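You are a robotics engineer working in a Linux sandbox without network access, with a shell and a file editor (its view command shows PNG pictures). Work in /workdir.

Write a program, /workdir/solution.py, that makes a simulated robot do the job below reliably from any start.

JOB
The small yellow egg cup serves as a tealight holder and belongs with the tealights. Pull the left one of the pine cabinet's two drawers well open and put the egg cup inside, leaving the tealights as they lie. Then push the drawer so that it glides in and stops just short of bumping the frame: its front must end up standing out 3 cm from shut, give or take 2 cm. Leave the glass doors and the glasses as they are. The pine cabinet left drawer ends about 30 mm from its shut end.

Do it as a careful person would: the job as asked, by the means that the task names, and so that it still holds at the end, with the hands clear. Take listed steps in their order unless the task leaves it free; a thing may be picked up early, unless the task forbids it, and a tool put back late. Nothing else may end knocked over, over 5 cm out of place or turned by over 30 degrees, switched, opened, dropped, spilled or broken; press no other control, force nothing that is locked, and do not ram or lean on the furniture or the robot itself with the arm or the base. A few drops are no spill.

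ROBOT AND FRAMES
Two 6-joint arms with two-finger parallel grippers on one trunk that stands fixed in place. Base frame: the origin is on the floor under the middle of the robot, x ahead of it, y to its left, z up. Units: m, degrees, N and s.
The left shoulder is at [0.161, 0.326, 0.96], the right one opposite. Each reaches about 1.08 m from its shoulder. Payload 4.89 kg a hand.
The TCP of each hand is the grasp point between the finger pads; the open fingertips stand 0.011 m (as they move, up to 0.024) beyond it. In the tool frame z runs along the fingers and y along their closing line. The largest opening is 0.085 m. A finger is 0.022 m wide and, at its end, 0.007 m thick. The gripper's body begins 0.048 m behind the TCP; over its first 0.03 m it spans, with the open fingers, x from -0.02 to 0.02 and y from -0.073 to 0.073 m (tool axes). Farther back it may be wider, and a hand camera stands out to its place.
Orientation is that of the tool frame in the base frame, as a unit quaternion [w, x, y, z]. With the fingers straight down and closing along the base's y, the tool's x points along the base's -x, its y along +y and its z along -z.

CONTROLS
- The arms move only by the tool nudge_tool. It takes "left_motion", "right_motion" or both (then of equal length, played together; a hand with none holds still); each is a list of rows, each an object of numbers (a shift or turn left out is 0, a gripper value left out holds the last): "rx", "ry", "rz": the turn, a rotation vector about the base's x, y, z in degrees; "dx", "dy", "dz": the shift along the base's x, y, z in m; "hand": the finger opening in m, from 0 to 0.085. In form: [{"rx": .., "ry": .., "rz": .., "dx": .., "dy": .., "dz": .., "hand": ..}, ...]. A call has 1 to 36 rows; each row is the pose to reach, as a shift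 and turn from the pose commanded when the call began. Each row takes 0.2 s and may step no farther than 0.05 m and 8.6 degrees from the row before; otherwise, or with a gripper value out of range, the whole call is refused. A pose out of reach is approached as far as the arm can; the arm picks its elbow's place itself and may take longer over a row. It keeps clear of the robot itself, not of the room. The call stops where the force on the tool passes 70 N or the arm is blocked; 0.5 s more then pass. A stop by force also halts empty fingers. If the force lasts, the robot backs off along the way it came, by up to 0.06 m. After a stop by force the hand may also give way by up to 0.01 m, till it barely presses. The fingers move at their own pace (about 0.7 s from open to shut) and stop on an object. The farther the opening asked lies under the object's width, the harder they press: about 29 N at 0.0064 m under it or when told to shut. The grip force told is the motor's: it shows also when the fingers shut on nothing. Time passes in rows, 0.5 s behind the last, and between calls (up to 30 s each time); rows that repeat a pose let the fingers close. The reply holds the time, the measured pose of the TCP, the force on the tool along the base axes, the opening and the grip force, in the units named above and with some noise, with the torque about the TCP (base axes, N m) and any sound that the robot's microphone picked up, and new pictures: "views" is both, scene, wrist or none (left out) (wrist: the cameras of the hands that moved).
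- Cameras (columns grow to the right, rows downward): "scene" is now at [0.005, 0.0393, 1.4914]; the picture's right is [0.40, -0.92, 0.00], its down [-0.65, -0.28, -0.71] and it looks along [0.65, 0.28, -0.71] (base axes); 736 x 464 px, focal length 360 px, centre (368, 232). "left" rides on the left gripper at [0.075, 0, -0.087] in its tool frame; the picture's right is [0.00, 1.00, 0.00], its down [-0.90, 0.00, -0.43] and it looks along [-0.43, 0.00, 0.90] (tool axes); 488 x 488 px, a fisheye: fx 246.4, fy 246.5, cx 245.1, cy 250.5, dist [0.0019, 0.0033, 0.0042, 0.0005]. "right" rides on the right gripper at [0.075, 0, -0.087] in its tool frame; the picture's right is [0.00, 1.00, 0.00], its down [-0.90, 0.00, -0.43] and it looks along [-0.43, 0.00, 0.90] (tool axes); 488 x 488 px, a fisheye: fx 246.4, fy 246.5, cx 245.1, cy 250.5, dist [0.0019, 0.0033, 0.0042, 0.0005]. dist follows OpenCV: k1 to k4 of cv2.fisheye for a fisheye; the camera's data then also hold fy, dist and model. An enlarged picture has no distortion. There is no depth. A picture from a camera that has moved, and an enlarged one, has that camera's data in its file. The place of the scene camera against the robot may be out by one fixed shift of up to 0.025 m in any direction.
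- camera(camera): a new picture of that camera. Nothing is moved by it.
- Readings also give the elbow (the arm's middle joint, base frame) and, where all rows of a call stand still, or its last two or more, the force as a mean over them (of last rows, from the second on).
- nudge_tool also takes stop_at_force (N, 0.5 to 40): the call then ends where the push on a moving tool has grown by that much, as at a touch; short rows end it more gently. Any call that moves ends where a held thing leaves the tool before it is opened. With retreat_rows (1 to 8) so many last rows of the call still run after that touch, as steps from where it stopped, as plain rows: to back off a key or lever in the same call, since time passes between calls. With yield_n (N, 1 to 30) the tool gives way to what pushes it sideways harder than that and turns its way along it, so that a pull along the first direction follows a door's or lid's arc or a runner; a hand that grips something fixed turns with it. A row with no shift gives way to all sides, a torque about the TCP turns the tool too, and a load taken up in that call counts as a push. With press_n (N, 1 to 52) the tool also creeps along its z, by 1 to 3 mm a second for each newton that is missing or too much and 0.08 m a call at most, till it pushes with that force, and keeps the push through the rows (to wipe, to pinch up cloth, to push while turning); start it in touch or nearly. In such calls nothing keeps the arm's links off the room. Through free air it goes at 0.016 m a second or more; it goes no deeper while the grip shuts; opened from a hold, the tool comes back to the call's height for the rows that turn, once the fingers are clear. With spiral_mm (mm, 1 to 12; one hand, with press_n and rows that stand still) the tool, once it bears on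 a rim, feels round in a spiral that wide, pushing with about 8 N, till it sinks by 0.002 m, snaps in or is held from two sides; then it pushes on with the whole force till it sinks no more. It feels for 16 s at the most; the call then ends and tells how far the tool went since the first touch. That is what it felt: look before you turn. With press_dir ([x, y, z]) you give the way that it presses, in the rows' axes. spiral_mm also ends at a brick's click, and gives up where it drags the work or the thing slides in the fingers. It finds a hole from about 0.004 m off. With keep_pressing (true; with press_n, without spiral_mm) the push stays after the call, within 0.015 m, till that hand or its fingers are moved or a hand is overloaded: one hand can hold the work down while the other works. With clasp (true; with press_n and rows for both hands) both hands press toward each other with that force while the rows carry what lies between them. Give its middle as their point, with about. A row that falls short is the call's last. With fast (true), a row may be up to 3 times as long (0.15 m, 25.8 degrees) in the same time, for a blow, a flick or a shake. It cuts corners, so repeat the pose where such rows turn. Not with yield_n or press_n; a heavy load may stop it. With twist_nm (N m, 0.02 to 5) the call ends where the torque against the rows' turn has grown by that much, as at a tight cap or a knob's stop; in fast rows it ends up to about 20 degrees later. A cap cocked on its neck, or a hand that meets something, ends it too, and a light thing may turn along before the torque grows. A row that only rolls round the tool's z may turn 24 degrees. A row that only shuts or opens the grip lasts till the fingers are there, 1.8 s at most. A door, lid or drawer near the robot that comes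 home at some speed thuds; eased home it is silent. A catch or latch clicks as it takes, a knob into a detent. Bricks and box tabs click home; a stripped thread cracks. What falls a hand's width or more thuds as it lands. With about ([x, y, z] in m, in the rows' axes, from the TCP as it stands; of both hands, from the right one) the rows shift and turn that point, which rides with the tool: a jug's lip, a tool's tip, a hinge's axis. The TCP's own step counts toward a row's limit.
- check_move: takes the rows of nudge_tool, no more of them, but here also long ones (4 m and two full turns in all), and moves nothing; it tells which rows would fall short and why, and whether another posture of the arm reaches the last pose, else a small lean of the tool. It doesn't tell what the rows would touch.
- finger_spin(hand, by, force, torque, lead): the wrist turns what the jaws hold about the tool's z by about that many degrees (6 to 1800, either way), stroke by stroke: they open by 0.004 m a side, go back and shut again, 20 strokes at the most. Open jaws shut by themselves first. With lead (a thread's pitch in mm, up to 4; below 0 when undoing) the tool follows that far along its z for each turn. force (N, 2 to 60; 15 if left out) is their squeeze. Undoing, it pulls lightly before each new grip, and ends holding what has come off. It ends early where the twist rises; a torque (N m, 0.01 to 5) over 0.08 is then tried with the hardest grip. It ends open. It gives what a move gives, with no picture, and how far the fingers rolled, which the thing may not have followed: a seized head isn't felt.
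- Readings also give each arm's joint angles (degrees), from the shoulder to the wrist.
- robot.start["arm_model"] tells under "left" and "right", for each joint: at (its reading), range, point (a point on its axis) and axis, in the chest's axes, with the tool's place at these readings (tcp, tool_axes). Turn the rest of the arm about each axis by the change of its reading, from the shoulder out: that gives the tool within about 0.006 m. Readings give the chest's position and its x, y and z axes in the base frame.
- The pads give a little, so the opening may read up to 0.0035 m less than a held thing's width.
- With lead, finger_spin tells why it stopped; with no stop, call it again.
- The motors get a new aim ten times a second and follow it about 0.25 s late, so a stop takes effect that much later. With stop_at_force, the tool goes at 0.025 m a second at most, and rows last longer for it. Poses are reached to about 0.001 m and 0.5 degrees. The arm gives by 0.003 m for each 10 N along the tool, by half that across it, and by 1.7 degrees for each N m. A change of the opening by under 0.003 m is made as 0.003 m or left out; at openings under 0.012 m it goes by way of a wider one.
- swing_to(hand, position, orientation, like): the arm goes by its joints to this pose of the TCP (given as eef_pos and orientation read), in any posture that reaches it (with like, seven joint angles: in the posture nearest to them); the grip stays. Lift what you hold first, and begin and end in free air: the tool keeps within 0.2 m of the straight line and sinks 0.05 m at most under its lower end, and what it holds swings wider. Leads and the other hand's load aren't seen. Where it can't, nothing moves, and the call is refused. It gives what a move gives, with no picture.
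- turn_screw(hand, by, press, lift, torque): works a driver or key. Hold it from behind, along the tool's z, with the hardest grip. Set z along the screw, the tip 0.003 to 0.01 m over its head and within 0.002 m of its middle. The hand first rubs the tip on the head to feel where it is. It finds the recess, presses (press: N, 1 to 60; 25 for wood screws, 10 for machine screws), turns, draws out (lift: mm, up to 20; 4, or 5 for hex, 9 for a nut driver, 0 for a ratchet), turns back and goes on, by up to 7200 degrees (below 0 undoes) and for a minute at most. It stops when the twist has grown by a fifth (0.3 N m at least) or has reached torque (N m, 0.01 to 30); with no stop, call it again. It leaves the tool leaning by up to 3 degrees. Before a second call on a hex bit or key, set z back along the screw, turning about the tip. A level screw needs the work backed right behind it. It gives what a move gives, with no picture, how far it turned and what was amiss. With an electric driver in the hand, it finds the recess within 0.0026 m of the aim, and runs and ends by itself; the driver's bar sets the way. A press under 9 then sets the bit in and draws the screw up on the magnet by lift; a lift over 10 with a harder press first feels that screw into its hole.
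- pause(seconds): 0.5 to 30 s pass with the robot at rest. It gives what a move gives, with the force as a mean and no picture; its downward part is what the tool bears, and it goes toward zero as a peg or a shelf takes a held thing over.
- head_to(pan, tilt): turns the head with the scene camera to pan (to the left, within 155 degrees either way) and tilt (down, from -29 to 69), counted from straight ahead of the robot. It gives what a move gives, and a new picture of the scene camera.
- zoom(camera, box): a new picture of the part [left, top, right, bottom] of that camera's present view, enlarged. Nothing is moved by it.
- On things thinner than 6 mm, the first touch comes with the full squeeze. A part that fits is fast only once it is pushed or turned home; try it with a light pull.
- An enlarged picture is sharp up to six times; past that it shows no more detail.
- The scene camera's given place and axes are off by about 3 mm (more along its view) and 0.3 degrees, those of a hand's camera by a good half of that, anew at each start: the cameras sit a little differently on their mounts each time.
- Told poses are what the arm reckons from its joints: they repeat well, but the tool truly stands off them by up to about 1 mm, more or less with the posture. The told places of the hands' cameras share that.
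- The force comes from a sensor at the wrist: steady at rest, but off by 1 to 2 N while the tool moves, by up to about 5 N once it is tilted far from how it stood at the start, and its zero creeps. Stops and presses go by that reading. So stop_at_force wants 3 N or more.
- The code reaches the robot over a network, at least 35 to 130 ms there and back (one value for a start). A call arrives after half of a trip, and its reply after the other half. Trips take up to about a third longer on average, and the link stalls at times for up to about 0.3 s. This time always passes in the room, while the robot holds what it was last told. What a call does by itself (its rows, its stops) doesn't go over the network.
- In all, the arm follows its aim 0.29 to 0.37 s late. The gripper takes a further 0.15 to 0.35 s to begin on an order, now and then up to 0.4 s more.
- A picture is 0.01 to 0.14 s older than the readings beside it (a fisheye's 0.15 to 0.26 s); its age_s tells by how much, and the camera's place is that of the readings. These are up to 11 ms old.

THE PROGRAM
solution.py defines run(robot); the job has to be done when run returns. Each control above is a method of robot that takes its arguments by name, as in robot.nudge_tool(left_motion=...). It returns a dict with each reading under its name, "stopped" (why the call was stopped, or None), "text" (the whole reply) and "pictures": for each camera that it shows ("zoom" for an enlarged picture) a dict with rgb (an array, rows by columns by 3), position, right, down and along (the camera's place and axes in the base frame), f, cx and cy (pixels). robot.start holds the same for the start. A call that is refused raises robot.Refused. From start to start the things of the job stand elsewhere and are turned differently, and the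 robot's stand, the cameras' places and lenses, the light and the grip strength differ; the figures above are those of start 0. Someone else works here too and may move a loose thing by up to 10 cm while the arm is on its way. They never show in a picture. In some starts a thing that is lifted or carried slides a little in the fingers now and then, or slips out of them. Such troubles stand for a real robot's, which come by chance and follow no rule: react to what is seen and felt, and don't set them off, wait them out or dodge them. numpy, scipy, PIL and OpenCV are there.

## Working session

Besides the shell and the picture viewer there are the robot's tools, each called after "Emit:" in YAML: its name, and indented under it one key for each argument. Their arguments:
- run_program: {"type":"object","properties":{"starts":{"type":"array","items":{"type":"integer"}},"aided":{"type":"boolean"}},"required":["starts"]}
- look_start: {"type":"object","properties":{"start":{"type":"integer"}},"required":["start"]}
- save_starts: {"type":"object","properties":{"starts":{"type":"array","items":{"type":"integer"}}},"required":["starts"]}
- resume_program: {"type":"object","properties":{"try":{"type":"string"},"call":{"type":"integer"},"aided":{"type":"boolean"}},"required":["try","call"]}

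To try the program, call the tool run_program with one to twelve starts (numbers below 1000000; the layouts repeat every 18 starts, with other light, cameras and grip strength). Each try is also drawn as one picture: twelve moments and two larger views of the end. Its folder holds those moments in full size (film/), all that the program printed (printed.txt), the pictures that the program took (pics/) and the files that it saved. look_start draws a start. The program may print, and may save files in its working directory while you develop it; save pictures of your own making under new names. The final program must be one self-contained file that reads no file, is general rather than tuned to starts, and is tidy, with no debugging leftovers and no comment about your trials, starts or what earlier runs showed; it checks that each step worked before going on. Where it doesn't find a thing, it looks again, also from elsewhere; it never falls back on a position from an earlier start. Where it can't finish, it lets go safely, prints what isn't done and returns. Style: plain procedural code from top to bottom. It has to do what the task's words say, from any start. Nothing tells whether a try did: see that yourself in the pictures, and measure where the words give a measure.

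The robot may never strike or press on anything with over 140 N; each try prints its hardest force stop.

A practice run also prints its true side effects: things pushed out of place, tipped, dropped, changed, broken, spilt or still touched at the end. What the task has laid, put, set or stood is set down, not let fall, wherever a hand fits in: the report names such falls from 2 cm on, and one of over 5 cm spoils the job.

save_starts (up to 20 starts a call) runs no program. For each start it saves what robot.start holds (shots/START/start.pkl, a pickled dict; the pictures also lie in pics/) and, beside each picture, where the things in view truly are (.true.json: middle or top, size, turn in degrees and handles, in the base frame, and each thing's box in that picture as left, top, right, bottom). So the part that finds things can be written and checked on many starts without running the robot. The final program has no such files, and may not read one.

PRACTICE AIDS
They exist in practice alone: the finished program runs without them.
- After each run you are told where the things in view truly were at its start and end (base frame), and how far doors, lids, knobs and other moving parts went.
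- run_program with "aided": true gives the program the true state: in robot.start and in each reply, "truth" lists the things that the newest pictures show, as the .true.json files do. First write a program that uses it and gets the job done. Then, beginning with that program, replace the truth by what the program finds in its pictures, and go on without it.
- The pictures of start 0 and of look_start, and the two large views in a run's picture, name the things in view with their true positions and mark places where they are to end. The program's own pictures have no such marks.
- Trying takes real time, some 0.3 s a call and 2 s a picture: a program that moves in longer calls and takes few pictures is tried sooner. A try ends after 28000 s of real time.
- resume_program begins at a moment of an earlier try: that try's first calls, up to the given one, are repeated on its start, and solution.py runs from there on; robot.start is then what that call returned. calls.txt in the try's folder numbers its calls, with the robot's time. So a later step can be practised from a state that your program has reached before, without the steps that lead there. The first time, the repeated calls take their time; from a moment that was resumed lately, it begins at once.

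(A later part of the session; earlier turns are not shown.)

```bash
cd /workdir && cat dev/main.py | head -420
```

```text
"""Put the yellow egg cup into the pine cabinet's left drawer and leave the drawer 3 cm out.

Places are in the cabinet's frame unless said otherwise: its origin is on the floor under the
middle of the left drawer's shut front, x runs into the cabinet, y to the left and z up.
Its pose (x, y, yaw in the base frame) is found in the pictures. Units: m and degrees.
"""
import cv2
import numpy as np
from scipy.spatial.transform import Rotation, Slerp

# The arms. The right one is the mirror image of the left one.
UP = np.array([0.0, 0.0, 1.0])
SHOULDER = np.array([0.06, 0.42, 0.96])
UPPER_ARM, FOREARM, WRIST_ASIDE, WRIST_OUT, TOOL = 0.425, 0.392, 0.134, 0.1, 0.242
JOINT_LOW = np.array([-165, -90, 8, -60, 12, -171])
JOINT_HIGH = np.array([165, 107, 158, 265, 165, 171])
JOINT_WEIGHT = np.array([1, 1, 0.8, 0.5, 0.5, 0.2])
FOLDED = np.array([40.0, -30, 75, 45, 90, 0])
MIRROR = {'left': np.array([1.0, 1, 1]), 'right': np.array([1.0, -1, 1])}
OTHER = {'left': 'right', 'right': 'left'}
CAMERA = np.array([0.075, 0, -0.087])
WIDE, CUP_OPENING, KNOB_OPENING = 0.085, 0.066, 0.05

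# The job's things.
KNOB, KNOB_WIDTH = np.array([-0.022, 0, 0.868]), 0.028
SHELF_Z, DRAWER_Z = 0.96, 0.817
SHELF_FRONT = np.array([0.07, -0.02, SHELF_Z])
CUP_FOOT, CUP_RIM, CUP_HEIGHT = 0.020, 0.023, 0.042
TEALIGHT_RADIUS, TEALIGHT_HEIGHT = 0.019, 0.016
WELL_OPEN, END_OUT = 0.205, 0.03
GRIP_HEIGHT, LIFT = 0.03, 0.012

# Obstacles as boxes (low corner, high corner).
CABINET_BOXES = np.array([
    [0.022, -0.6, 0.0, 0.35, 0.2, 0.96],        # carcass up to the bottom shelf
    [0.0, -0.6, 0.0, 0.35, 0.2, 0.787],         # lower doors
    [0.0, -0.6, 0.0, 0.35, -0.2, 2.1],          # right drawer and right glass door
    [-0.03, -0.245, 1.285, 0.0, -0.215, 1.315],  # their knobs
    [-0.03, -0.415, 0.853, 0.0, -0.385, 0.883],
    [0.02, -0.3, 0.96, 0.35, -0.187, 1.2],      # wine glasses
    [0.0, 0.175, 0.95, 0.35, 0.2, 2.1],         # left wall
    [0.035, -0.2, 1.198, 0.35, 0.2, 2.1],       # upper shelves
    [0.33, -2.0, 0.0, 0.5, 0.2, 2.1],           # back wall
    [-0.4, 0.176, 0.948, 0.0, 0.23, 2.1],       # open glass door
    [-0.3, 0.23, 0.0, 0.35, 0.9, 2.1]])         # fridge
DRAWER_BOXES = np.array([
    [0.0, -0.199, 0.787, 0.018, 0.199, 0.949],  # front
    [0.0, -0.17, 0.787, 0.3, 0.17, 0.817],      # floor and walls
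    [0.0, -0.17, 0.787, 0.3, -0.155, 0.922],
    [0.0, 0.155, 0.787, 0.3, 0.17, 0.922],
    [0.0, -0.17, 0.787, 0.033, 0.17, 0.922],
    [-0.029, -0.014, 0.854, 0.0, 0.014, 0.882]])  # knob
ROBOT_BOXES = np.array([                        # base frame
    [-0.12, -0.59, 0.0, 0.19, 0.59, 0.8],       # plate, mast and head
    [-0.1, -0.03, 0.8, -0.04, 0.03, 1.45],
    [-0.13, -0.09, 1.4, 0.04, 0.09, 1.6],
    [-2, -2, 0, -0.38, 2, 3],                   # the unseen room behind and beside the robot
    [-2, 0.73, 0, 0.1, 2, 3],
    [-2, -2, 0, 0.1, -0.73, 3]])
LEAST_GAP, GOOD_GAP = 0.008, 0.03

# Lines of the cabinet's front: its outline, with the way out of the wood, and its dark seams.
OUTLINE = [((0, 0.201, 0.12), (0, 0.201, 0.76)), ((0, -0.599, 0.12), (0, -0.599, 1.2)),
           ((0, 0.16, 0.068), (0, -0.56, 0.068))]
OUTWARD = np.array([(0, 1, 0), (0, -1, 0), (-0.5, 0, -0.8)])
SEAMS = [((0, -0.2, 0.3), (0, -0.2, 0.94)), ((0, 0.18, 0.7875), (0, -0.58, 0.7875))]
FRONT_EDGES = np.array([((0, y, 0.787), (0, y, 0.948)) for y in (-0.199, 0.199)]
                       + [((x, -0.199, z), (x, 0.199, z)) for x, z in ((0, 0.787), (0, 0.948), (0.018, 0.948))])


class Unfinished(Exception):
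    """A step can't be done; the message says which."""


# ---------------------------------------------------------------- geometry

def dot(a, b):
    return (a * b).sum(-1, keepdims=True)


def unit(vectors):
    return vectors / np.sqrt(dot(vectors, vectors) + 1e-12)


def grid(*values):
    """All combinations of the values, one in each row."""
    return np.stack(np.meshgrid(*values, indexing='ij'), -1).reshape(-1, len(values)).astype(float)


def turn(axis, degrees):
    angles = np.asarray(degrees, float)
    return Rotation.from_euler(axis, angles.reshape(-1, 1), degrees=True).as_matrix().reshape(angles.shape + (3, 3))


def tool_axes(yaw, dip, roll=0.0):
    """The axes (columns) of a tool that heads to yaw and dips down; at roll 0 its camera is on top."""
    return turn('z', yaw) @ turn('y', 90.0 + dip) @ turn('z', 180.0 + roll)


def to_cabinet(cabinet, points):
    return (np.asarray(points) - cabinet * [1, 1, 0]) @ turn('z', cabinet[2])


def to_base(cabinet, points):
    """With several cabinet poses, the points are placed once for each."""
    origin = cabinet * [1, 1, 0]
    return np.asarray(points) @ turn('z', -cabinet[..., 2]) + (origin[:, None] if cabinet.ndim > 1 else origin)


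def line_points(lines, gap):
    return np.concatenate([np.linspace(a, b, int(np.linalg.norm(np.subtract(a, b)) / gap) + 1) for a, b in lines])


def circle(radius, z=0.0, count=24):
    angles = np.linspace(0, 2 * np.pi, count, endpoint=False)
    return np.stack([radius * np.cos(angles), radius * np.sin(angles), np.full(count, z)], 1)


# ---------------------------------------------------------------- the arms and what they may meet

def arm_links(side, q):
    """TCP, tool axes and link places in the base frame at the joint angles q."""
    a1, a2, a3, a4, a5, a6 = np.moveaxis(np.radians(q)[..., None], -2, 0)
    ahead = np.concatenate([np.cos(a1), -np.sin(a1), 0 * a1], -1)
    aside = np.cross(UP, ahead)
    elbow = SHOULDER + UPPER_ARM * (np.sin(a2) * ahead + np.cos(a2) * UP)
    wrist = elbow + FOREARM * (np.sin(a2 + a3) * ahead + np.cos(a2 + a3) * UP)
    link = np.cos(a2 + a3 - a4) * ahead - np.sin(a2 + a3 - a4) * UP
    centre = wrist - WRIST_ASIDE * aside + WRIST_OUT * link
    z = np.sin(a5) * np.cross(aside, link) - np.cos(a5) * aside
    x = np.sin(a6) * np.cross(z, link) - np.cos(a6) * link
    x, z, *places = (v * MIRROR[side] for v in (x, z, SHOULDER + 0 * z, elbow, wrist, centre, aside, link))
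    return places[3] + TOOL * z, np.stack([x, np.cross(z, x), z], -1), places


def joints_for(job, side, tcp, axes):
    """Joint angles for tool poses, with the elbow up and the wrist unflipped; NaN out of reach."""
    axes = turn('z', job['cabinet'][2]) @ axes
    x, z = axes[..., 0] * MIRROR[side], axes[..., 2] * MIRROR[side]
    centre = to_base(job['cabinet'], tcp) * MIRROR[side] - TOOL * z - SHOULDER
    cx, cy = centre[..., :1], centre[..., 1:2]
    with np.errstate(invalid='ignore', divide='ignore'):
        a1 = -np.arctan2(cy, cx) - np.arcsin(WRIST_ASIDE / np.hypot(cx, cy))
        ahead = np.concatenate([np.cos(a1), -np.sin(a1), 0 * a1], -1)
        aside = np.cross(UP, ahead)
        link = np.cross(z, aside)
        link /= np.sqrt(dot(link, link))
        far, high = dot(centre - WRIST_OUT * link, ahead), dot(centre - WRIST_OUT * link, UP)
        a3 = np.arccos((far ** 2 + high ** 2 - UPPER_ARM ** 2 - FOREARM ** 2) / (2 * UPPER_ARM * FOREARM))
        a2 = np.arctan2(far, high) - np.arctan2(FOREARM * np.sin(a3), UPPER_ARM + FOREARM * np.cos(a3))
        a4 = a2 + a3 + np.arctan2(dot(link, UP), dot(link, ahead))
        a5 = np.arccos(-dot(z, aside))
        a6 = np.arctan2(dot(np.cross(z, link), x), -dot(link, x))
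    q = np.degrees(np.concatenate([a1, a2, a3, a4, a5, a6], -1))
    q[..., 3] = (q[..., 3] + 75) % 360 - 75
    return q


def fingertip(opening):
    """How far the fingertips stand beyond the TCP."""
    return 0.011 + 0.013 * np.sqrt(1 - min(1.0, opening / WIDE) ** 2)


def hand_balls(opening):
    """Balls (x, y, z, radius in the tool frame) that cover the hand and its camera."""
    half, tip = opening / 2, fingertip(opening)
    balls = [(0, 0, z, 0.041) for z in (-0.095, -0.12, -0.15, -0.18)]
    balls += [(0, 0, z, 0.045) for z in (-0.21, -0.235, -0.255)]
    balls += [(0.08, 0, -0.098, 0.024), (0.058, 0, -0.115, 0.015)]
    for s in (-1, 1):
        balls += [(0, s * 0.018, -0.068, 0.024), (0, s * 0.05, -0.075, 0.02),
                  (0, s * (0.031 + 0.55 * half), tip - 0.062, 0.02), (0, s * (half + 0.013), tip - 0.045, 0.017),
                  (0, s * (half + 0.005), tip - 0.025, 0.012)]
        balls += [(x, s * (half + 0.004), tip - 0.005, 0.006) for x in (-0.006, 0.006)]
    return np.array(balls)


def arm_balls(side, q, opening):
    """Balls that cover an arm: centres, radii and parts (0 upper arm, 1 forearm, 2 wrist, 3 hand)."""
    tcp, axes, (shoulder, elbow, wrist, centre, aside, link) = arm_links(side, q)
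    tubes = [(shoulder - 0.1 * UP, shoulder + 0.02 * UP, 2, 0.062, 0),
             (shoulder - 0.1 * aside, shoulder - 0.155 * aside, 2, 0.062, 0),
             (shoulder - 0.138 * aside, elbow - 0.138 * aside, 9, 0.054, 0),
             (elbow - 0.155 * aside, elbow - 0.01 * aside, 4, 0.062, 1),
             (elbow - 0.007 * aside, wrist - 0.007 * aside, 11, 0.044, 1),
             (wrist + 0.012 * aside, wrist - 0.13 * aside, 5, 0.045, 2),
             (centre - 0.115 * link, centre - 0.03 * link, 4, 0.045, 2)]
    hand = hand_balls(opening)
    centres = [np.linspace(a, b, count, axis=-2) for a, b, count, _, _ in tubes]
    centres.append(tcp[..., None, :] + hand[:, :3] @ np.swapaxes(axes, -1, -2))
    radii, parts = np.array([tube[3:] for tube in tubes for _ in range(tube[2])] + [(r, 3) for r in hand[:, 3]]).T
    return np.concatenate(centres, -2), radii, parts


def box_gap(points, boxes):
    """Distance from each point to the nearest box, below zero inside one."""
    beyond = np.maximum(boxes[:, :3] - points[..., None, :], points[..., None, :] - boxes[:, 3:])
    return (np.linalg.norm(np.maximum(beyond, 0), axis=-1) + np.minimum(beyond.max(-1), 0)).min(-1)


def ball_gap(centres, radii, centres2, radii2):
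    """Least distance between two sets of balls."""
    flipped = np.swapaxes(centres2, -1, -2)
    square = dot(centres, centres) + (flipped ** 2).sum(-2, keepdims=True) - 2 * centres @ flipped
    return (np.sqrt(np.maximum(square, 0)) - radii[:, None] - radii2).min((-1, -2))


def joints(job, side):
    return np.delete(job['now'][side + '_joint angles'], 2)


def clearance(job, side, q, opening, out=None, working=False, other=None):
    """Least gap between the arm and anything else at the joint angles q; -1 out of range.

    out is how far the drawer stands out and other is the other arm's posture, if not as now.
    A working hand is meant to have its fingertips at a surface, the knob or the cup.
    """
    out = np.broadcast_to(job['out'] if out is None else out, q.shape[:-1]).ravel()
    flat = q.reshape(-1, 6)
    gaps = np.full(len(flat), -1.0)
    other_arm = arm_balls(OTHER[side], joints(job, OTHER[side]) if other is None else other, WIDE)[:2]
    drawer = DRAWER_BOXES[:-1] if working else DRAWER_BOXES
    in_range = np.flatnonzero(((flat >= JOINT_LOW) & (flat <= JOINT_HIGH)).all(-1))
    for start in range(0, len(in_range), 300):
        rows = in_range[start:start + 300]
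        p, r, part = arm_balls(side, flat[rows], opening)
        c = to_cabinet(job['cabinet'], p)
        room = np.minimum(box_gap(c, CABINET_BOXES), box_gap(c + out[rows, None, None] * [1, 0, 0], drawer)) - r
        if job['cup'] is not None and not working:
            room = np.minimum(room, np.linalg.norm(c - job['cup'] - CUP_HEIGHT / 2 * UP, axis=-1) - 0.03 - r)
        gaps[rows] = np.min([
            (room + 0.02 * (working & (r < 0.013))).min(-1),
            (box_gap(p[:, 4:], ROBOT_BOXES) - r[4:]).min(-1),
            ball_gap(p, r, *other_arm) - 0.008,
            ball_gap(p[:, part == 0], r[part == 0], p[:, part >= 2], r[part >= 2]) - 0.005,
            ball_gap(p[:, part == 1], r[part == 1], p[:, part == 3], r[part == 3]) + 0.005], 0)
    return gaps.reshape(q.shape[:-1])


def way_gaps(job, side, tcps, axes, opening, **options):
    """The gap at each pose (columns) along each of several ways (rows), and the joint angles."""
    q = joints_for(job, side, tcps, axes)
    gaps = clearance(job, side, q, opening, **options)
    gaps[:, 1:][np.abs(np.diff(q, axis=1)).max(-1) > 60] = -1
    return gaps, q


def merit(job, side, gaps, q):
    """A wide gap counts most; a posture near the present one settles ties."""
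    return np.minimum(gaps, GOOD_GAP) - 1e-5 * np.nan_to_num(np.abs(q - joints(job, side)).sum(-1))


def route(job, side, goal, opening):
    """A clear joint path to the goal, grown as random trees from both ends and then shortened."""
    ends = np.clip([joints(job, side), goal], JOINT_LOW, JOINT_HIGH)
    end_gaps = clearance(job, side, ends, opening)

    def distance(a, b):
        return np.linalg.norm((a - b) * JOINT_WEIGHT, axis=-1)

    def line(a, b):
        return np.linspace(a, b, int(distance(a, b) / 1.5) + 2)

    def clear_run(a, b):
        q = line(a, b)
        needed = np.minimum(GOOD_GAP, (end_gaps - 0.002 + 0.0005 * distance(q[:, None], ends)).min(-1))
        clear = clearance(job, side, q, opening) >= needed
        return q[:max(1, np.cumprod(clear).sum())], clear.all()

    random = np.random.default_rng(0)
    trees = [[[ends[0]]], [[ends[1]]]]
    halves, joined = [[ends[0]], [ends[1]]], clear_run(*ends)[1]
    for count in range(1500):
        if joined:
            break
        aim = np.clip(random.uniform(ends.min(0) - 50, ends.max(0) + 50), JOINT_LOW, JOINT_HIGH)
        for k in (count % 2, 1 - count % 2):
            branch = trees[k][distance(np.array([b[-1] for b in trees[k]]), aim).argmin()]
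            run, joined = clear_run(branch[-1], aim)
            aim = run[-1] if joined else run[int(0.7 * (len(run) - 1))]
            halves[k] = branch + [aim]
            trees[k].append(halves[k])
    if not joined:
        return None
    corners = halves[0] + halves[1][::-1]
    path = np.concatenate([line(a, b) for a, b in zip(corners, corners[1:])])
    for _ in range(60):
        i, j = np.sort(random.integers(len(path), size=2))
        run, clear = clear_run(path[i], path[j])
        if clear and len(run) <= j - i + 1:
            path = np.concatenate([path[:i], run, path[j + 1:]])
    return path


# ---------------------------------------------------------------- moving

def base_pose(job, side):
    w, x, y, z = job['now'][side + '_orientation']
    return np.array(job['now'][side + '_eef_pos']), Rotation.from_quat([x, y, z, w]).as_matrix()


def hand_pose(job, side):
    tcp, axes = base_pose(job, side)
    return to_cabinet(job['cabinet'], tcp), turn('z', -job['cabinet'][2]) @ axes


def follow(job, side, tcps, axes, step, **options):
    """Lead the tool along base-frame poses, easing in and out. True if it got to the end unhindered."""
    turns = Rotation.from_matrix(axes)
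    lengths = np.maximum(np.linalg.norm(np.diff(tcps, axis=0), axis=1) / step,
                         np.degrees((turns[1:] * turns[:-1].inv()).magnitude()) / 7)
    marks = np.concatenate([[0], np.cumsum(lengths + 1e-6)])
    calls = int(marks[-1] / 22) + 1
    for call in range(calls):
        t = np.linspace(0, 1, int(1.5 * marks[-1] / calls) + 3)[1:]
        at = np.minimum(marks[-1], marks[-1] * (call + t * t * (3 - 2 * t)) / calls)
        tcp, now_axes = base_pose(job, side)
        shifts = np.stack([np.interp(at, marks, column) for column in tcps.T], 1) - tcp
        rolls = (Slerp(marks, turns)(at) * Rotation.from_matrix(now_axes).inv()).as_rotvec(degrees=True)
        rows = [dict(zip(('dx', 'dy', 'dz', 'rx', 'ry', 'rz'), row)) for row in np.hstack([shifts, rolls]).tolist()]
        try:
            job['now'] = job['robot'].nudge_tool(**{side + '_motion': rows}, **options)
        except job['robot'].Refused:
            return False
        if job['now']['stopped'] or np.linalg.norm(base_pose(job, side)[0] - tcp - shifts[-1]) > 0.008:
            return False
    return True


def move(job, side, tcp, axes=None, step=0.02, **options):
    """Move the tool in a straight line."""
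    start, start_axes = base_pose(job, side)
    end_axes = start_axes if axes is None else turn('z', job['cabinet'][2]) @ axes
    return follow(job, side, np.array([start, to_base(job['cabinet'], tcp)]), np.array([start_axes, end_axes]),
                  step, **options)


def grip(job, side, opening):
    """Send the fingers to an opening and tell where they came to rest."""
    if abs(job['now'][side + '_grip_width'] - opening) > 0.002:
        job['now'] = job['robot'].nudge_tool(**{side + '_motion': [{'hand': opening}] * 2})
    return job['now'][side + '_grip_width']


def travel(job, side, goal):
    """Bring an empty hand to the joint angles goal, round all obstacles."""
    for _ in range(3):
        if np.abs(joints(job, side) - goal).max() < 1:
            return
        path = route(job, side, goal, job['now'][side + '_grip_width'])
        if path is not None and follow(job, side, *arm_links(side, path)[:2], 0.04):
            return
    raise Unfinished(f'the {side} arm finds no clear way')


def take_turn(job, side, opening):
    """Fold the other arm out of the way and ready this hand."""
    travel(job, OTHER[side], FOLDED)
    grip(job, side, opening)


# ---------------------------------------------------------------- seeing

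def picture(job, camera):
    return job['robot'].camera(camera=camera)['pictures'][camera]


def camera_axes(pic):
    return np.array([pic['right'], pic['down'], pic['along']])


def project(pic, points):
    """Pixel places of base-frame points."""
    x, y, z = np.moveaxis((points - pic['position']) @ camera_axes(pic).T, -1, 0)
    if pic.get('model') == 'fisheye':
        radius = np.hypot(x, y) + 1e-9
        angle = np.arctan2(radius, z)
        scale = angle * np.polyval([*pic['dist'][::-1], 1], angle ** 2) / radius
    else:
        scale = 1 / np.maximum(z, 1e-3)
    return np.stack([pic['cx'] + pic['f'] * scale * x, pic['cy'] + pic.get('fy', pic['f']) * scale * y], -1) - 0.5


def sample(pic, image, points):
    """The image's values at base-frame points, zero outside the picture."""
    places = project(pic, points).astype(np.float32).reshape(len(points), -1, 2)
    return cv2.remap(image, places, None, cv2.INTER_LINEAR).reshape(points.shape[:-1] + image.shape[2:])


def blur(image, sigma):
    return cv2.GaussianBlur(image.astype(np.float32), (0, 0), sigma)


def woodiness(pic):
    red, _, blue = np.moveaxis(blur(pic['rgb'], 0.7), -1, 0)
    return np.clip(((red - blue) / (red + blue + 10) - 0.15) / 0.3, 0, 1)


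def edge_maps(pic, sigma):
    """How much each pixel looks like the wood's outline, and like a dark seam in the wood."""
    wood = woodiness(pic)
    soft = blur(wood, sigma)
    outline = np.hypot(cv2.Sobel(soft, -1, 1, 0), cv2.Sobel(soft, -1, 0, 1)) * sigma / 3
    dark = cv2.morphologyEx(np.log(blur(pic['rgb'][..., 0], 0.6) + 10), cv2.MORPH_BLACKHAT, np.ones((5, 5)))
    return outline, blur(np.clip(dark / 0.3, 0, 1) * (blur(wood, 3) > 0.7), sigma) * sigma


def poses_round(cabinet, step):
    return cabinet + grid(*[np.arange(-5, 6)] * 3) * [step, step, 130 * step]


def rough_cabinet(pics):
    """The cabinet pose that puts wood inside its outline and none outside, and how many edges agree."""
    poses = grid(np.arange(0.3, 1.15, 0.04), np.arange(-0.7, 0.9, 0.04), np.arange(-90, 91, 6))
    for width, step in ((0.07, 0.015), (0.03, 0.006), (0.015, 0.0)):
        score = np.zeros(len(poses))
        for pic in pics:
            wood = woodiness(pic)
            for line, outward in zip(OUTLINE, OUTWARD):
                for aside in (outward * width, outward * width / 2):
```

```bash
cd /workdir && cat dev/main.py | sed -n '420,800p'
```

```text
                for aside in (outward * width, outward * width / 2):
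                    inner, outer = (sample(pic, wood, to_base(poses, line_points([line], 0.07) + s * aside))
                                    for s in (-1, 1))
                    score += (inner - 1.5 * outer).mean(-1) / 2
        best = poses[score.argmax()]
        poses = poses_round(best, step)
    return best, score.max()


def fine_cabinet(pics, cabinet):
    """The nearby pose that lays the outline and the seams on the pictures' edges."""
    for sigma, step in ((3, 0.003), (1.5, 0.0015), (1, 0.0006)):
        poses = poses_round(cabinet, step)
        score = sum(sample(pic, image, to_base(poses, line_points(lines, 0.015))).sum(-1)
                    for pic in pics for image, lines in zip(edge_maps(pic, sigma), (OUTLINE, SEAMS)))
        cabinet = poses[score.argmax()]
    return cabinet


def measure_drawer(job, pic):
    """See how far the drawer's front stands out, and go by that where it differs from what the hand felt."""
    outs = np.arange(0, 0.216, 0.001)
    light = np.log(blur(pic['rgb'], 0.7) + 10)
    score = -4 * np.minimum(np.abs(outs - job['out']), 0.04)
    for a, b in FRONT_EDGES:
        points = np.linspace(a, b, 64) - outs[:, None, None] * [1, 0, 0]
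        view = points - to_cabinet(job['cabinet'], pic['position'])
        across = 0.01 * np.sqrt(dot(view, view)) * unit(np.cross(view, b - a))
        one, two = (sample(pic, light, to_base(job['cabinet'], points + s * across)) for s in (-1, 1))
        score += np.minimum(np.linalg.norm((one - two).reshape(-1, 8, 8, 3).mean(2), axis=-1), 0.25).mean(1)
    log('out', job['out'], 'seen', outs[score.argmax()], score.max())
    if abs(outs[score.argmax()] - job['out']) > 0.012:
        job['out'] = outs[score.argmax()]


def yellowness(pic):
    red, green, blue = np.moveaxis(blur(pic['rgb'], 0.7), -1, 0)
    return (np.minimum(red, green) - blue) / (np.maximum(red, green) + 6)


def cup_contrast(job, pic, middles, axes, width):
    """How much yellower the picture is inside than outside, all round the outline of a cup in each pose."""
    view = middles - to_cabinet(job['cabinet'], pic['position'])
    aside, ring = unit(np.cross(view, UP)), circle(1)
    outward = ring[:, :1] * aside[:, None] + ring[:, 1:2] * unit(np.cross(aside, view))[:, None]
    axes = axes[..., None, :]
    across = unit(outward - dot(outward, axes) * axes)
    rim, foot = CUP_RIM * across + CUP_HEIGHT / 2 * axes, CUP_FOOT * across - CUP_HEIGHT / 2 * axes
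    outline = middles[:, None] + np.where(dot(rim - foot, outward) > 0, rim, foot)
    yellow = yellowness(pic)
    inner, outer = (sample(pic, yellow, to_base(job['cabinet'], outline + s * width * outward)) for s in (-1, 1))
    return inner - outer


def see_cup(job, pic, feet):
    """Seek the standing cup at and near the places feet and note where its foot is. False if it isn't seen."""
    contrast = np.percentile(cup_contrast(job, pic, feet + CUP_HEIGHT / 2 * UP, UP, 0.004), 25, axis=-1)
    foot = feet[contrast.argmax()]
    for width, step in ((0.003, 0.001), (0.0015, 0.0004)):
        feet = foot + step * grid(np.arange(-5, 6), np.arange(-5, 6), [0])
        foot = feet[np.clip(cup_contrast(job, pic, feet + CUP_HEIGHT / 2 * UP, UP, width), 0, 0.2).mean(-1).argmax()]
    log('cup', foot, float(contrast.max()))
    if contrast.max() > 0.08:
        job['cup'] = foot
    return contrast.max() > 0.08


def shelf_places():
    return grid(np.arange(0.025, 0.32, 0.003), np.arange(-0.2, 0.16, 0.003), [SHELF_Z])


def drawer_places(job):
    return grid(np.arange(0.05, 0.272, 0.002) - job['out'], np.arange(-0.138, 0.139, 0.002), [DRAWER_Z])


def find_tealights(job, pic):
    """The places of the tealights: discs of their size and of one colour that differs from all round them."""
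    places = drawer_places(job)
    colour = np.log(blur(pic['rgb'], 0.8) + 8)
    colour -= colour.mean(-1, keepdims=True)
    inner, outer = (sample(pic, colour, to_base(job['cabinet'], places[:, None] + circle(TEALIGHT_RADIUS + d, TEALIGHT_HEIGHT)))
                    for d in (-0.005, 0.005))
    own = np.median(inner, axis=1, keepdims=True)
    score = (np.percentile(np.linalg.norm(outer - own, axis=-1), 20, axis=-1)
             - np.percentile(np.linalg.norm(inner - own, axis=-1), 80, axis=-1))
    found = []
    while score.max() > 0.07:
        found.append(places[score.argmax()])
        log('tealight', found[-1] + [job['out'], 0, 0], float(score.max()))
        score[np.linalg.norm(places - found[-1], axis=1) < 1.8 * TEALIGHT_RADIUS] = 0
    log('rest', float(score.max()))
    return np.array(found).reshape(-1, 3)


def look_at(job, side, target, dips, yaw=0):
    """A picture of the target from a clear place, taken over the fingertips."""
    yaws, dip, distance = grid(np.arange(-40, 51, 10), dips, [0.22, 0.26, 0.3]).T
    axes = tool_axes(yaws, dip)
    tcps = target - distance[:, None] * tool_axes(yaws, dip + 15)[..., 2] - axes @ CAMERA
    q = joints_for(job, side, tcps, axes)
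    gaps = clearance(job, side, q, CUP_OPENING)
    best = (merit(job, side, gaps, q) - 2e-4 * np.abs(yaws - yaw) + 0.02 * distance).argmax()
    log('look', yaws[best], dip[best], distance[best], gaps[best], q[best])
    if gaps[best] < LEAST_GAP:
        raise Unfinished('there is no clear place to look from')
    travel(job, side, q[best])
    return picture(job, side)


def find_cabinet(job):
    pics = dict(job['robot'].start['pictures'])
    for pan in (None, 0, 35, -35):
        if pan is not None:
            job['now'] = job['robot'].head_to(pan=pan, tilt=45)
            pics[pan] = job['now']['pictures']['scene']
        cabinet, edges = rough_cabinet(pics.values())
        if edges > 2:
            job['views'] = [pics['left'], pics['right']]
            job['cabinet'] = fine_cabinet(job['views'], cabinet)
            log('cabinet', job['cabinet'], edges)
            return
    raise Unfinished('the cabinet is not in view')


# ---------------------------------------------------------------- the drawer

def front_approaches():
    """Tool axes for work at the drawer's front, closing along it, and their slants from its normal."""
    slant, swing, roll = grid(np.arange(20, 71, 10), np.arange(-30, 106, 15), [0, 180]).T
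    return turn('x', swing) @ tool_axes(0, slant, roll), slant + 0.1 * np.abs(swing) + 0.15 * roll


def plan_pull(job, goal):
    """The hand, its axes and the opening for the next stroke; where room is short, two strokes share the way."""
    axes, awkward = front_approaches()
    outs = np.linspace(job['out'], goal, 11)
    tcps = KNOB - outs[:, None] * [1, 0, 0] - 0.011 * axes[:, None, :, 2]
    options = dict(out=outs, working=True, other=FOLDED)
    plans = []
    for side in ('left', 'right'):
        gaps, q = way_gaps(job, side, tcps - 0.05 * axes[:, None, :, 2], axes[:, None], KNOB_OPENING, **options)
        gaps = np.minimum(gaps, way_gaps(job, side, tcps, axes[:, None], KNOB_OPENING, **options)[0])
        first = np.minimum.accumulate(gaps, axis=1)
        second = np.minimum.accumulate(gaps[:, ::-1], axis=1)[:, ::-1].max(0)
        both = np.minimum(first, second)
        score = merit(job, side, both, q[:, :1]) + 0.2 * first + 0.03 * outs - 1e-4 * awkward[:, None]
        score[:, :-1] -= 0.008
        score[:, :2] = -2
        way, end = np.unravel_index(score.argmax(), score.shape)
        plans.append((score.max(), side, axes[way], outs[end], both[way, end]))
    _, side, axes, out, gap = max(plans, key=lambda plan: plan[0])
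    log('pull', side, axes[:, 2], axes[:, 0], out, gap)
    if gap < LEAST_GAP:
        raise Unfinished("no hand can reach the drawer's knob")
    return side, axes, out


def pull_drawer(job, goal=WELL_OPEN):
    for _ in range(8):
        side, axes, out = plan_pull(job, goal)
        back = -0.05 * axes[:, 2]
        hold = KNOB - [job['out'], 0, 0] - 0.011 * axes[:, 2]
        take_turn(job, side, KNOB_OPENING)
        travel(job, side, joints_for(job, side, hold + back, axes))
        if job['out'] == 0:
            job['views'].append(picture(job, side))
            job['cabinet'] = fine_cabinet(job['views'], job['cabinet'])
            log('cabinet', job['cabinet'])
            move(job, side, hold + back, axes)
        if move(job, side, hold, axes, step=0.01, stop_at_force=10) and abs(grip(job, side, 0.0) - KNOB_WIDTH) < 0.005:
            start = hand_pose(job, side)[0]
            move(job, side, start - [out - job['out'], 0, 0], stop_at_force=25)
            job['out'] += start[0] - hand_pose(job, side)[0][0]
        grip(job, side, KNOB_OPENING)
        move(job, side, hand_pose(job, side)[0] + back)
        measure_drawer(job, picture(job, side))
        if job['out'] > goal - 0.01:
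            return
    raise Unfinished('the drawer does not come out')


def plan_push(job):
    """The hand, its axes and the TCP's place with the shut fingertips at the shut drawer's front."""
    axes, awkward = front_approaches()
    way, y = grid(np.arange(len(axes)), [-0.13, -0.08, 0.08]).T
    axes, awkward = axes[way.astype(int)], awkward[way.astype(int)] + 50 * np.abs(y)
    tcps = np.stack([-0.011 * np.abs(axes[:, 0, 0]), y, np.full_like(y, 0.9)], 1) - fingertip(0) * axes[..., 2]
    outs = np.linspace(job['out'], END_OUT, 6)
    ways = tcps[:, None] - np.append(job['out'] + 0.03, outs)[:, None] * [1, 0, 0]
    plans = []
    for side in ('left', 'right'):
        gaps, q = way_gaps(job, side, ways, axes[:, None], 0.0, out=np.append(job['out'], outs), working=True, other=FOLDED)
        score = merit(job, side, gaps.min(1), q[:, 0]) - 1e-4 * awkward
        plans.append((score.max(), side, axes[score.argmax()], tcps[score.argmax()], gaps[score.argmax()].min()))
    _, side, axes, tcp, gap = max(plans, key=lambda plan: plan[0])
    log('push', side, axes[:, 2], tcp, gap)
    if gap < LEAST_GAP:
        raise Unfinished("no hand can reach the drawer's front")
    return side, axes, tcp


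def push_drawer(job):
    """Glide the drawer in with the fingertips, slowing to rest at its mark, and check where it stands."""
    for _ in range(3):
        side, axes, tcp = plan_push(job)
        take_turn(job, side, 0.0)
        travel(job, side, joints_for(job, side, tcp - [job['out'] + 0.03, 0, 0], axes))
        if move(job, side, tcp - [job['out'] + 0.003, 0, 0], axes):
            move(job, side, tcp - [END_OUT, 0, 0], axes)
        reached = tcp[0] - hand_pose(job, side)[0][0]
        job['out'] = min(job['out'], reached)
        move(job, side, tcp - [max(reached + 0.03, 0.15), 0, 0], axes)
        measure_drawer(job, picture(job, side))
        if job['out'] < END_OUT - 0.012:
            pull_drawer(job, END_OUT)
        if job['out'] < END_OUT + 0.012:
            return
    raise Unfinished(f"the drawer stays {job['out']:.3f} m out")


# ---------------------------------------------------------------- the egg cup

def back_off(axes):
    """The shift that takes an open hand clear of the cup and stays low under the upper shelf."""
    return 0.015 * UP - 0.06 * unit(axes[..., 2] * [1, 1, 0])


def drawer_spots(job, tealights):
    """Places on the drawer's floor, the hand's angles (yaw, dip, roll) and the room that cup and fingers have."""
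    spots = grid(np.arange(0.06 - job['out'], -0.019, 0.01), np.arange(-0.11, 0.111, 0.01), [DRAWER_Z],
                 np.arange(-45, 46, 15), np.arange(55, 76, 5), [0])
    feet, angles = spots[:, :3], spots[:, 3:]
    axes = tool_axes(*angles.T)
    room = np.full(len(feet), GOOD_GAP)
    for aside, radius in ((0, CUP_RIM), (-0.037, 0.014), (0.037, 0.014)):
        places = feet + aside * axes[..., 1]
        for tealight in tealights:
            room = np.minimum(room, np.linalg.norm(places - tealight, axis=1) - radius - TEALIGHT_RADIUS)
    keep = room > LEAST_GAP
    return feet[keep], angles[keep], room[keep]


def shelf_spots():
    """The same for places at the shelf's front, from where the cup can be taken steeply from above."""
    spots = grid([SHELF_FRONT[0]], SHELF_FRONT[1] + np.array([-0.02, 0, 0.02]), [SHELF_Z],
                 np.arange(-30, 46, 10), np.arange(20, 56, 5), [-8, 0, 8])
    return spots[:, :3], spots[:, 3:], np.full(len(spots), GOOD_GAP)


def plan_carry(job, side, spots, beyond=0.01):
    """The best way to take the cup, held so far beyond the TCP, and set it on one of the spots without tilting it."""
    feet, end_angles, room = spots
    tilts = np.unique(end_angles[:, 1:], axis=0)
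    angles = np.array([(yaw, *tilt) for tilt in tilts for yaw in np.arange(-50, 61, 5)])
    axes, end_axes = tool_axes(*angles.T), tool_axes(*end_angles.T)
    holds = job['cup'] + GRIP_HEIGHT * UP - beyond * axes[..., 2]
    ends = feet + GRIP_HEIGHT * UP - beyond * end_axes[..., 2]
    options = dict(opening=CUP_OPENING, working=True)
    gaps, q = way_gaps(job, side, np.linspace(holds + back_off(axes), holds, 3, axis=1), axes[:, None], **options)
    gaps = gaps.min(1)
    taking = merit(job, side, gaps, q[:, 0]) - 5e-4 * np.abs(angles[:, 2])
    setting = np.minimum(room, clearance(job, side, joints_for(job, side, ends, end_axes), **options))
    a, b = np.concatenate([grid(np.argsort(9 * (angles[:, 1:] != tilt).any(1) - taking)[:6],
                                np.argsort(9 * (end_angles[:, 1:] != tilt).any(1) - setting)[:20])
                           for tilt in tilts]).astype(int).T
    lifted = holds[a] + LIFT * UP
    above = ends[b] * [1, 1, 0] + lifted * UP
    ways = np.concatenate([np.linspace(lifted, above, 5, axis=1), np.linspace(above, ends[b], 3, axis=1)], 1)
    way_angles = np.concatenate([np.linspace(angles[a], end_angles[b], 5), [end_angles[b]] * 3])
    carrying = way_gaps(job, side, ways, tool_axes(*way_angles.T), **options)[0].min(1)
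    gap = np.min([gaps[a], setting[b], carrying], 0)
    best = (gap + taking[a] + 0.2 * setting[b] - 2e-5 * np.abs(angles[a] - end_angles[b]).sum(1)).argmax()
    a, b = a[best], b[best]
    log('carry', beyond, angles[a], feet[b], end_angles[b], 'gaps', gaps[a], setting[b], room[b], carrying[best])
    return dict(hold=holds[a], axes=axes[a], end=ends[b], end_axes=end_axes[b], gap=gap[best])


def choose_carry(job, side, spots):
    """Straight into the drawer if there is room for that, else first to the shelf's front, at a stretch if need be."""
    plan = plan_carry(job, side, spots)
    if plan['gap'] > (LEAST_GAP if np.linalg.norm(job['cup'] - SHELF_FRONT) < 0.028 else 2 * LEAST_GAP):
        return plan
    for beyond, gap in ((0.01, LEAST_GAP), (0.018, LEAST_GAP), (0.026, LEAST_GAP / 2)):
        plan = plan_carry(job, side, shelf_spots(), beyond)
        if plan['gap'] > gap:
            return plan
    raise Unfinished('the egg cup is out of reach')


def find_cup(job, side, places, views):
    """Look for the cup from where the hand is, then from each of the views."""
    for view in [None, *views]:
        if see_cup(job, look_at(job, side, *view) if view else picture(job, side), places):
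            return
    raise Unfinished('the egg cup is not to be seen')


def holds_cup(job, side):
    return 1.7 * CUP_FOOT < job['now'][side + '_grip_width'] < 2.3 * CUP_RIM


def approach_cup(job, side, plan):
    """Bring the open fingers round the cup, looking twice on the way whether it still stands there."""
    away, offset = back_off(plan['axes']), plan['hold'] - job['cup']
    travel(job, side, joints_for(job, side, plan['hold'] + away, plan['axes']))
    for share, tolerance in ((0.6, 0.012), (0.0, 0.006)):
        before = job['cup']
        if not see_cup(job, picture(job, side), shelf_places()) or np.linalg.norm(job['cup'] - before) > tolerance:
            return False
        if not move(job, side, job['cup'] + offset + share * away, plan['axes'], step=0.006, stop_at_force=10):
            return False
    return True


def carry_cup(job, side, height, end, axes):
    """Bring the cup across at a height and lower it till it is felt to stand. False if hindered or lost."""
    legs = [(hand_pose(job, side)[0] * [1, 1, 0] + height * UP, None), (end * [1, 1, 0] + height * UP, axes)]
    if height > end[2] + 0.04:
        legs.append((end + 0.03 * UP, axes))
    if not all(move(job, side, *leg) and holds_cup(job, side) for leg in legs):
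        return False
    move(job, side, end - 0.004 * UP, axes, step=0.003, stop_at_force=4)
    return True


def shift_cup(job, side, plan):
    """Take the cup to its planned spot, or back again if the way is barred, then let go and draw away."""
    height = plan['hold'][2] + LIFT
    grip(job, side, 0.03)
    for tcp, axes in ((plan['end'], plan['end_axes']), (plan['hold'], plan['axes'])):
        if not holds_cup(job, side) or carry_cup(job, side, height, tcp, axes):
            break
    job['cup'] = None
    grip(job, side, CUP_OPENING)
    tcp, axes = hand_pose(job, side)
    move(job, side, tcp + back_off(axes) if tcp[0] > 0 else [tcp[0], tcp[1], height])


def stow_cup(job):
    side = min(MIRROR, key=lambda s: abs(to_cabinet(job['cabinet'], SHOULDER * MIRROR[s])[1]))
    take_turn(job, side, CUP_OPENING)
    drawer_view = ([0.11 - job['out'], -0.01, DRAWER_Z], [55, 60, 65])
    shelf_views = [([0.14, y, SHELF_Z], [25, 35, 45], yaw) for y, yaw in ((0, 0), (0.08, 30), (-0.08, -30))]
    tealights = find_tealights(job, look_at(job, side, *drawer_view))
    spots = drawer_spots(job, tealights)
    if len(spots[0]) == 0:
        raise Unfinished('there is no room in the drawer')
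    places = drawer_places(job)
    for tealight in tealights:
        places = places[np.linalg.norm(places - tealight, axis=1) > TEALIGHT_RADIUS]
    places = np.concatenate([places, shelf_places()])
    for _ in range(10):
        find_cup(job, side, places, [shelf_views[0], drawer_view, *shelf_views[1:]])
        if job['cup'][2] < SHELF_Z:
            return
        plan = choose_carry(job, side, spots)
        if approach_cup(job, side, plan):
            shift_cup(job, side, plan)
    raise Unfinished('the egg cup keeps getting away')


def run(robot):
    job = {'robot': robot, 'now': robot.start, 'out': 0.0, 'cup': None}
    steps = [('finding the cabinet', find_cabinet), ('pulling the drawer open', pull_drawer),
             ('putting the egg cup in', stow_cup), ('pushing the drawer in', push_drawer)]
    for done, (_, step) in enumerate(steps):
        try:
            step(job)
        except Unfinished as trouble:
            print(f'Stopped: {trouble}. Not done:', ', '.join(name for name, _ in steps[done:]))
            return
```

```bash
cd /workdir && cat dev/devtail.py; cat dev/mk.sh; cat dev/sum.py
```

```text
# ================= dev wrapper =================
_lines = []
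def _fmt(v):
    if isinstance(v, np.ndarray): return '[' + ' '.join(f'{x:.4g}' for x in np.round(v.ravel(), 4)) + ']'
    if isinstance(v, float): return f'{v:.4g}'
    return str(v)
def log(*a):
    _lines.append(' '.join(_fmt(v) for v in a))

def _egg(r):
    return ' '.join(f"cup{t['centre']}/{t['tilt']}" for t in (r.get('truth') or []) if 'egg' in t['name'])

class _Spy:
    def __init__(self, robot):
        self._r = robot; self.start = robot.start; self.Refused = robot.Refused; self.n = 0; self.data = []
        self.data.append((0, 'start', {}, {k: v for k, v in robot.start.items() if k != 'pictures'}))
    def __getattr__(self, name):
        def call(**kw):
            self.n += 1
            try:
                r = getattr(self._r, name)(**kw)
            except self.Refused as e:
                _lines.append(f'  #{self.n} {name} REFUSED {e}'); raise
            self.data.append((self.n, name, {k: v for k, v in kw.items() if 'motion' not in k}, {k: v for k, v in r.items() if k != 'pictures'}))
            if name == 'nudge_tool':
                s = 'left' if 'left_motion' in kw else 'right'
                extra = [l for l in r['text'].split('\n') if not any(l.startswith(k) for k in ('left_', 'right_', 'time_s', 'chest', 'head pan', 'left joints allow', 'right joints allow', 'truth'))]
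                _lines.append(f"  #{self.n} t{r['time_s']} {s[0]} n{len(kw[s + '_motion'])} {r[s + '_eef_pos']} F{r[s + '_wrist_force']} w{r[s + '_grip_width']} {(r['stopped'] or '')[:130]} {' | '.join(e for e in extra if not e.startswith('stopped'))[:200]} {_egg(r)}")
            else:
                _lines.append(f'  #{self.n} {name} {kw}')
            return r
        return call

_run = run
def run(robot):
    import pickle, traceback
    spy = _Spy(robot)
    try:
        _run(spy)
    except Exception:
        _lines.append(traceback.format_exc()); print('CRASH', traceback.format_exc()[-600:])
    open('log.txt', 'w').write('\n'.join(_lines) + '\n')
    pickle.dump(spy.data, open('data.pkl', 'wb'))

import os as _os
RESUME = None
if RESUME:
    def find_cabinet(job):
        job.update(RESUME); job['cabinet'] = np.array(job['cabinet'])
        job['now'] = job['robot'].pause(seconds=0.5)
    _pull = pull_drawer
    def pull_drawer(job, goal=None):
        if goal: _pull(job, goal)
cd /workdir/dev; cat main.py devtail.py > ../solution.py
import sys,re,glob,pickle,numpy as np
for run in sys.argv[1:]:
    L=open(run+'/log.txt').read().split('\n'); ev=[]
    d=pickle.load(open(run+'/data.pkl','rb'))
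    cups=[float(l.split()[-1]) for l in L if l.startswith('cup')]
    tl=[float(l.split()[-1]) for l in L if l.startswith('tealight')]
    outs=[round((float(l.split()[3])-float(l.split()[1]))*1000) for l in L if l.startswith('out')]
    for l in L:
        m=re.match(r'  #(\d+) t\S+ (\w) n\d+ \[(.*?)\] F\[.*?\] w(\S+) ?(.*)',l)
        if m and 'stopped' in m[5] and 'changed by as much' not in m[5]: ev.append(f'#{m[1]} {m[5][:150]}')
        elif m and 'stopped' in m[5]: ev.append(f'#{m[1]} touch z{m[3].split(",")[2]}')
        if 'REFUSED' in l or 'Traceback' in l: ev.append(l[:150])
        c=re.search(r'cup\[.*?\]/(\d+)',l)
        if c and int(c[1])>4: ev.append(f'tilt{c[1]}')
    print(run.split('/')[-1],'tl',len(tl),round(min(tl or [0]),2),[l.split()[1] for l in L if l.startswith('rest')],'cupq',max([c for c in cups if c<0.08] or [0]),min([c for c in cups if c>0.08] or [0]),'outs',outs,'carries',sum(l.startswith('carry') for l in L),list(dict.fromkeys(ev)))
```

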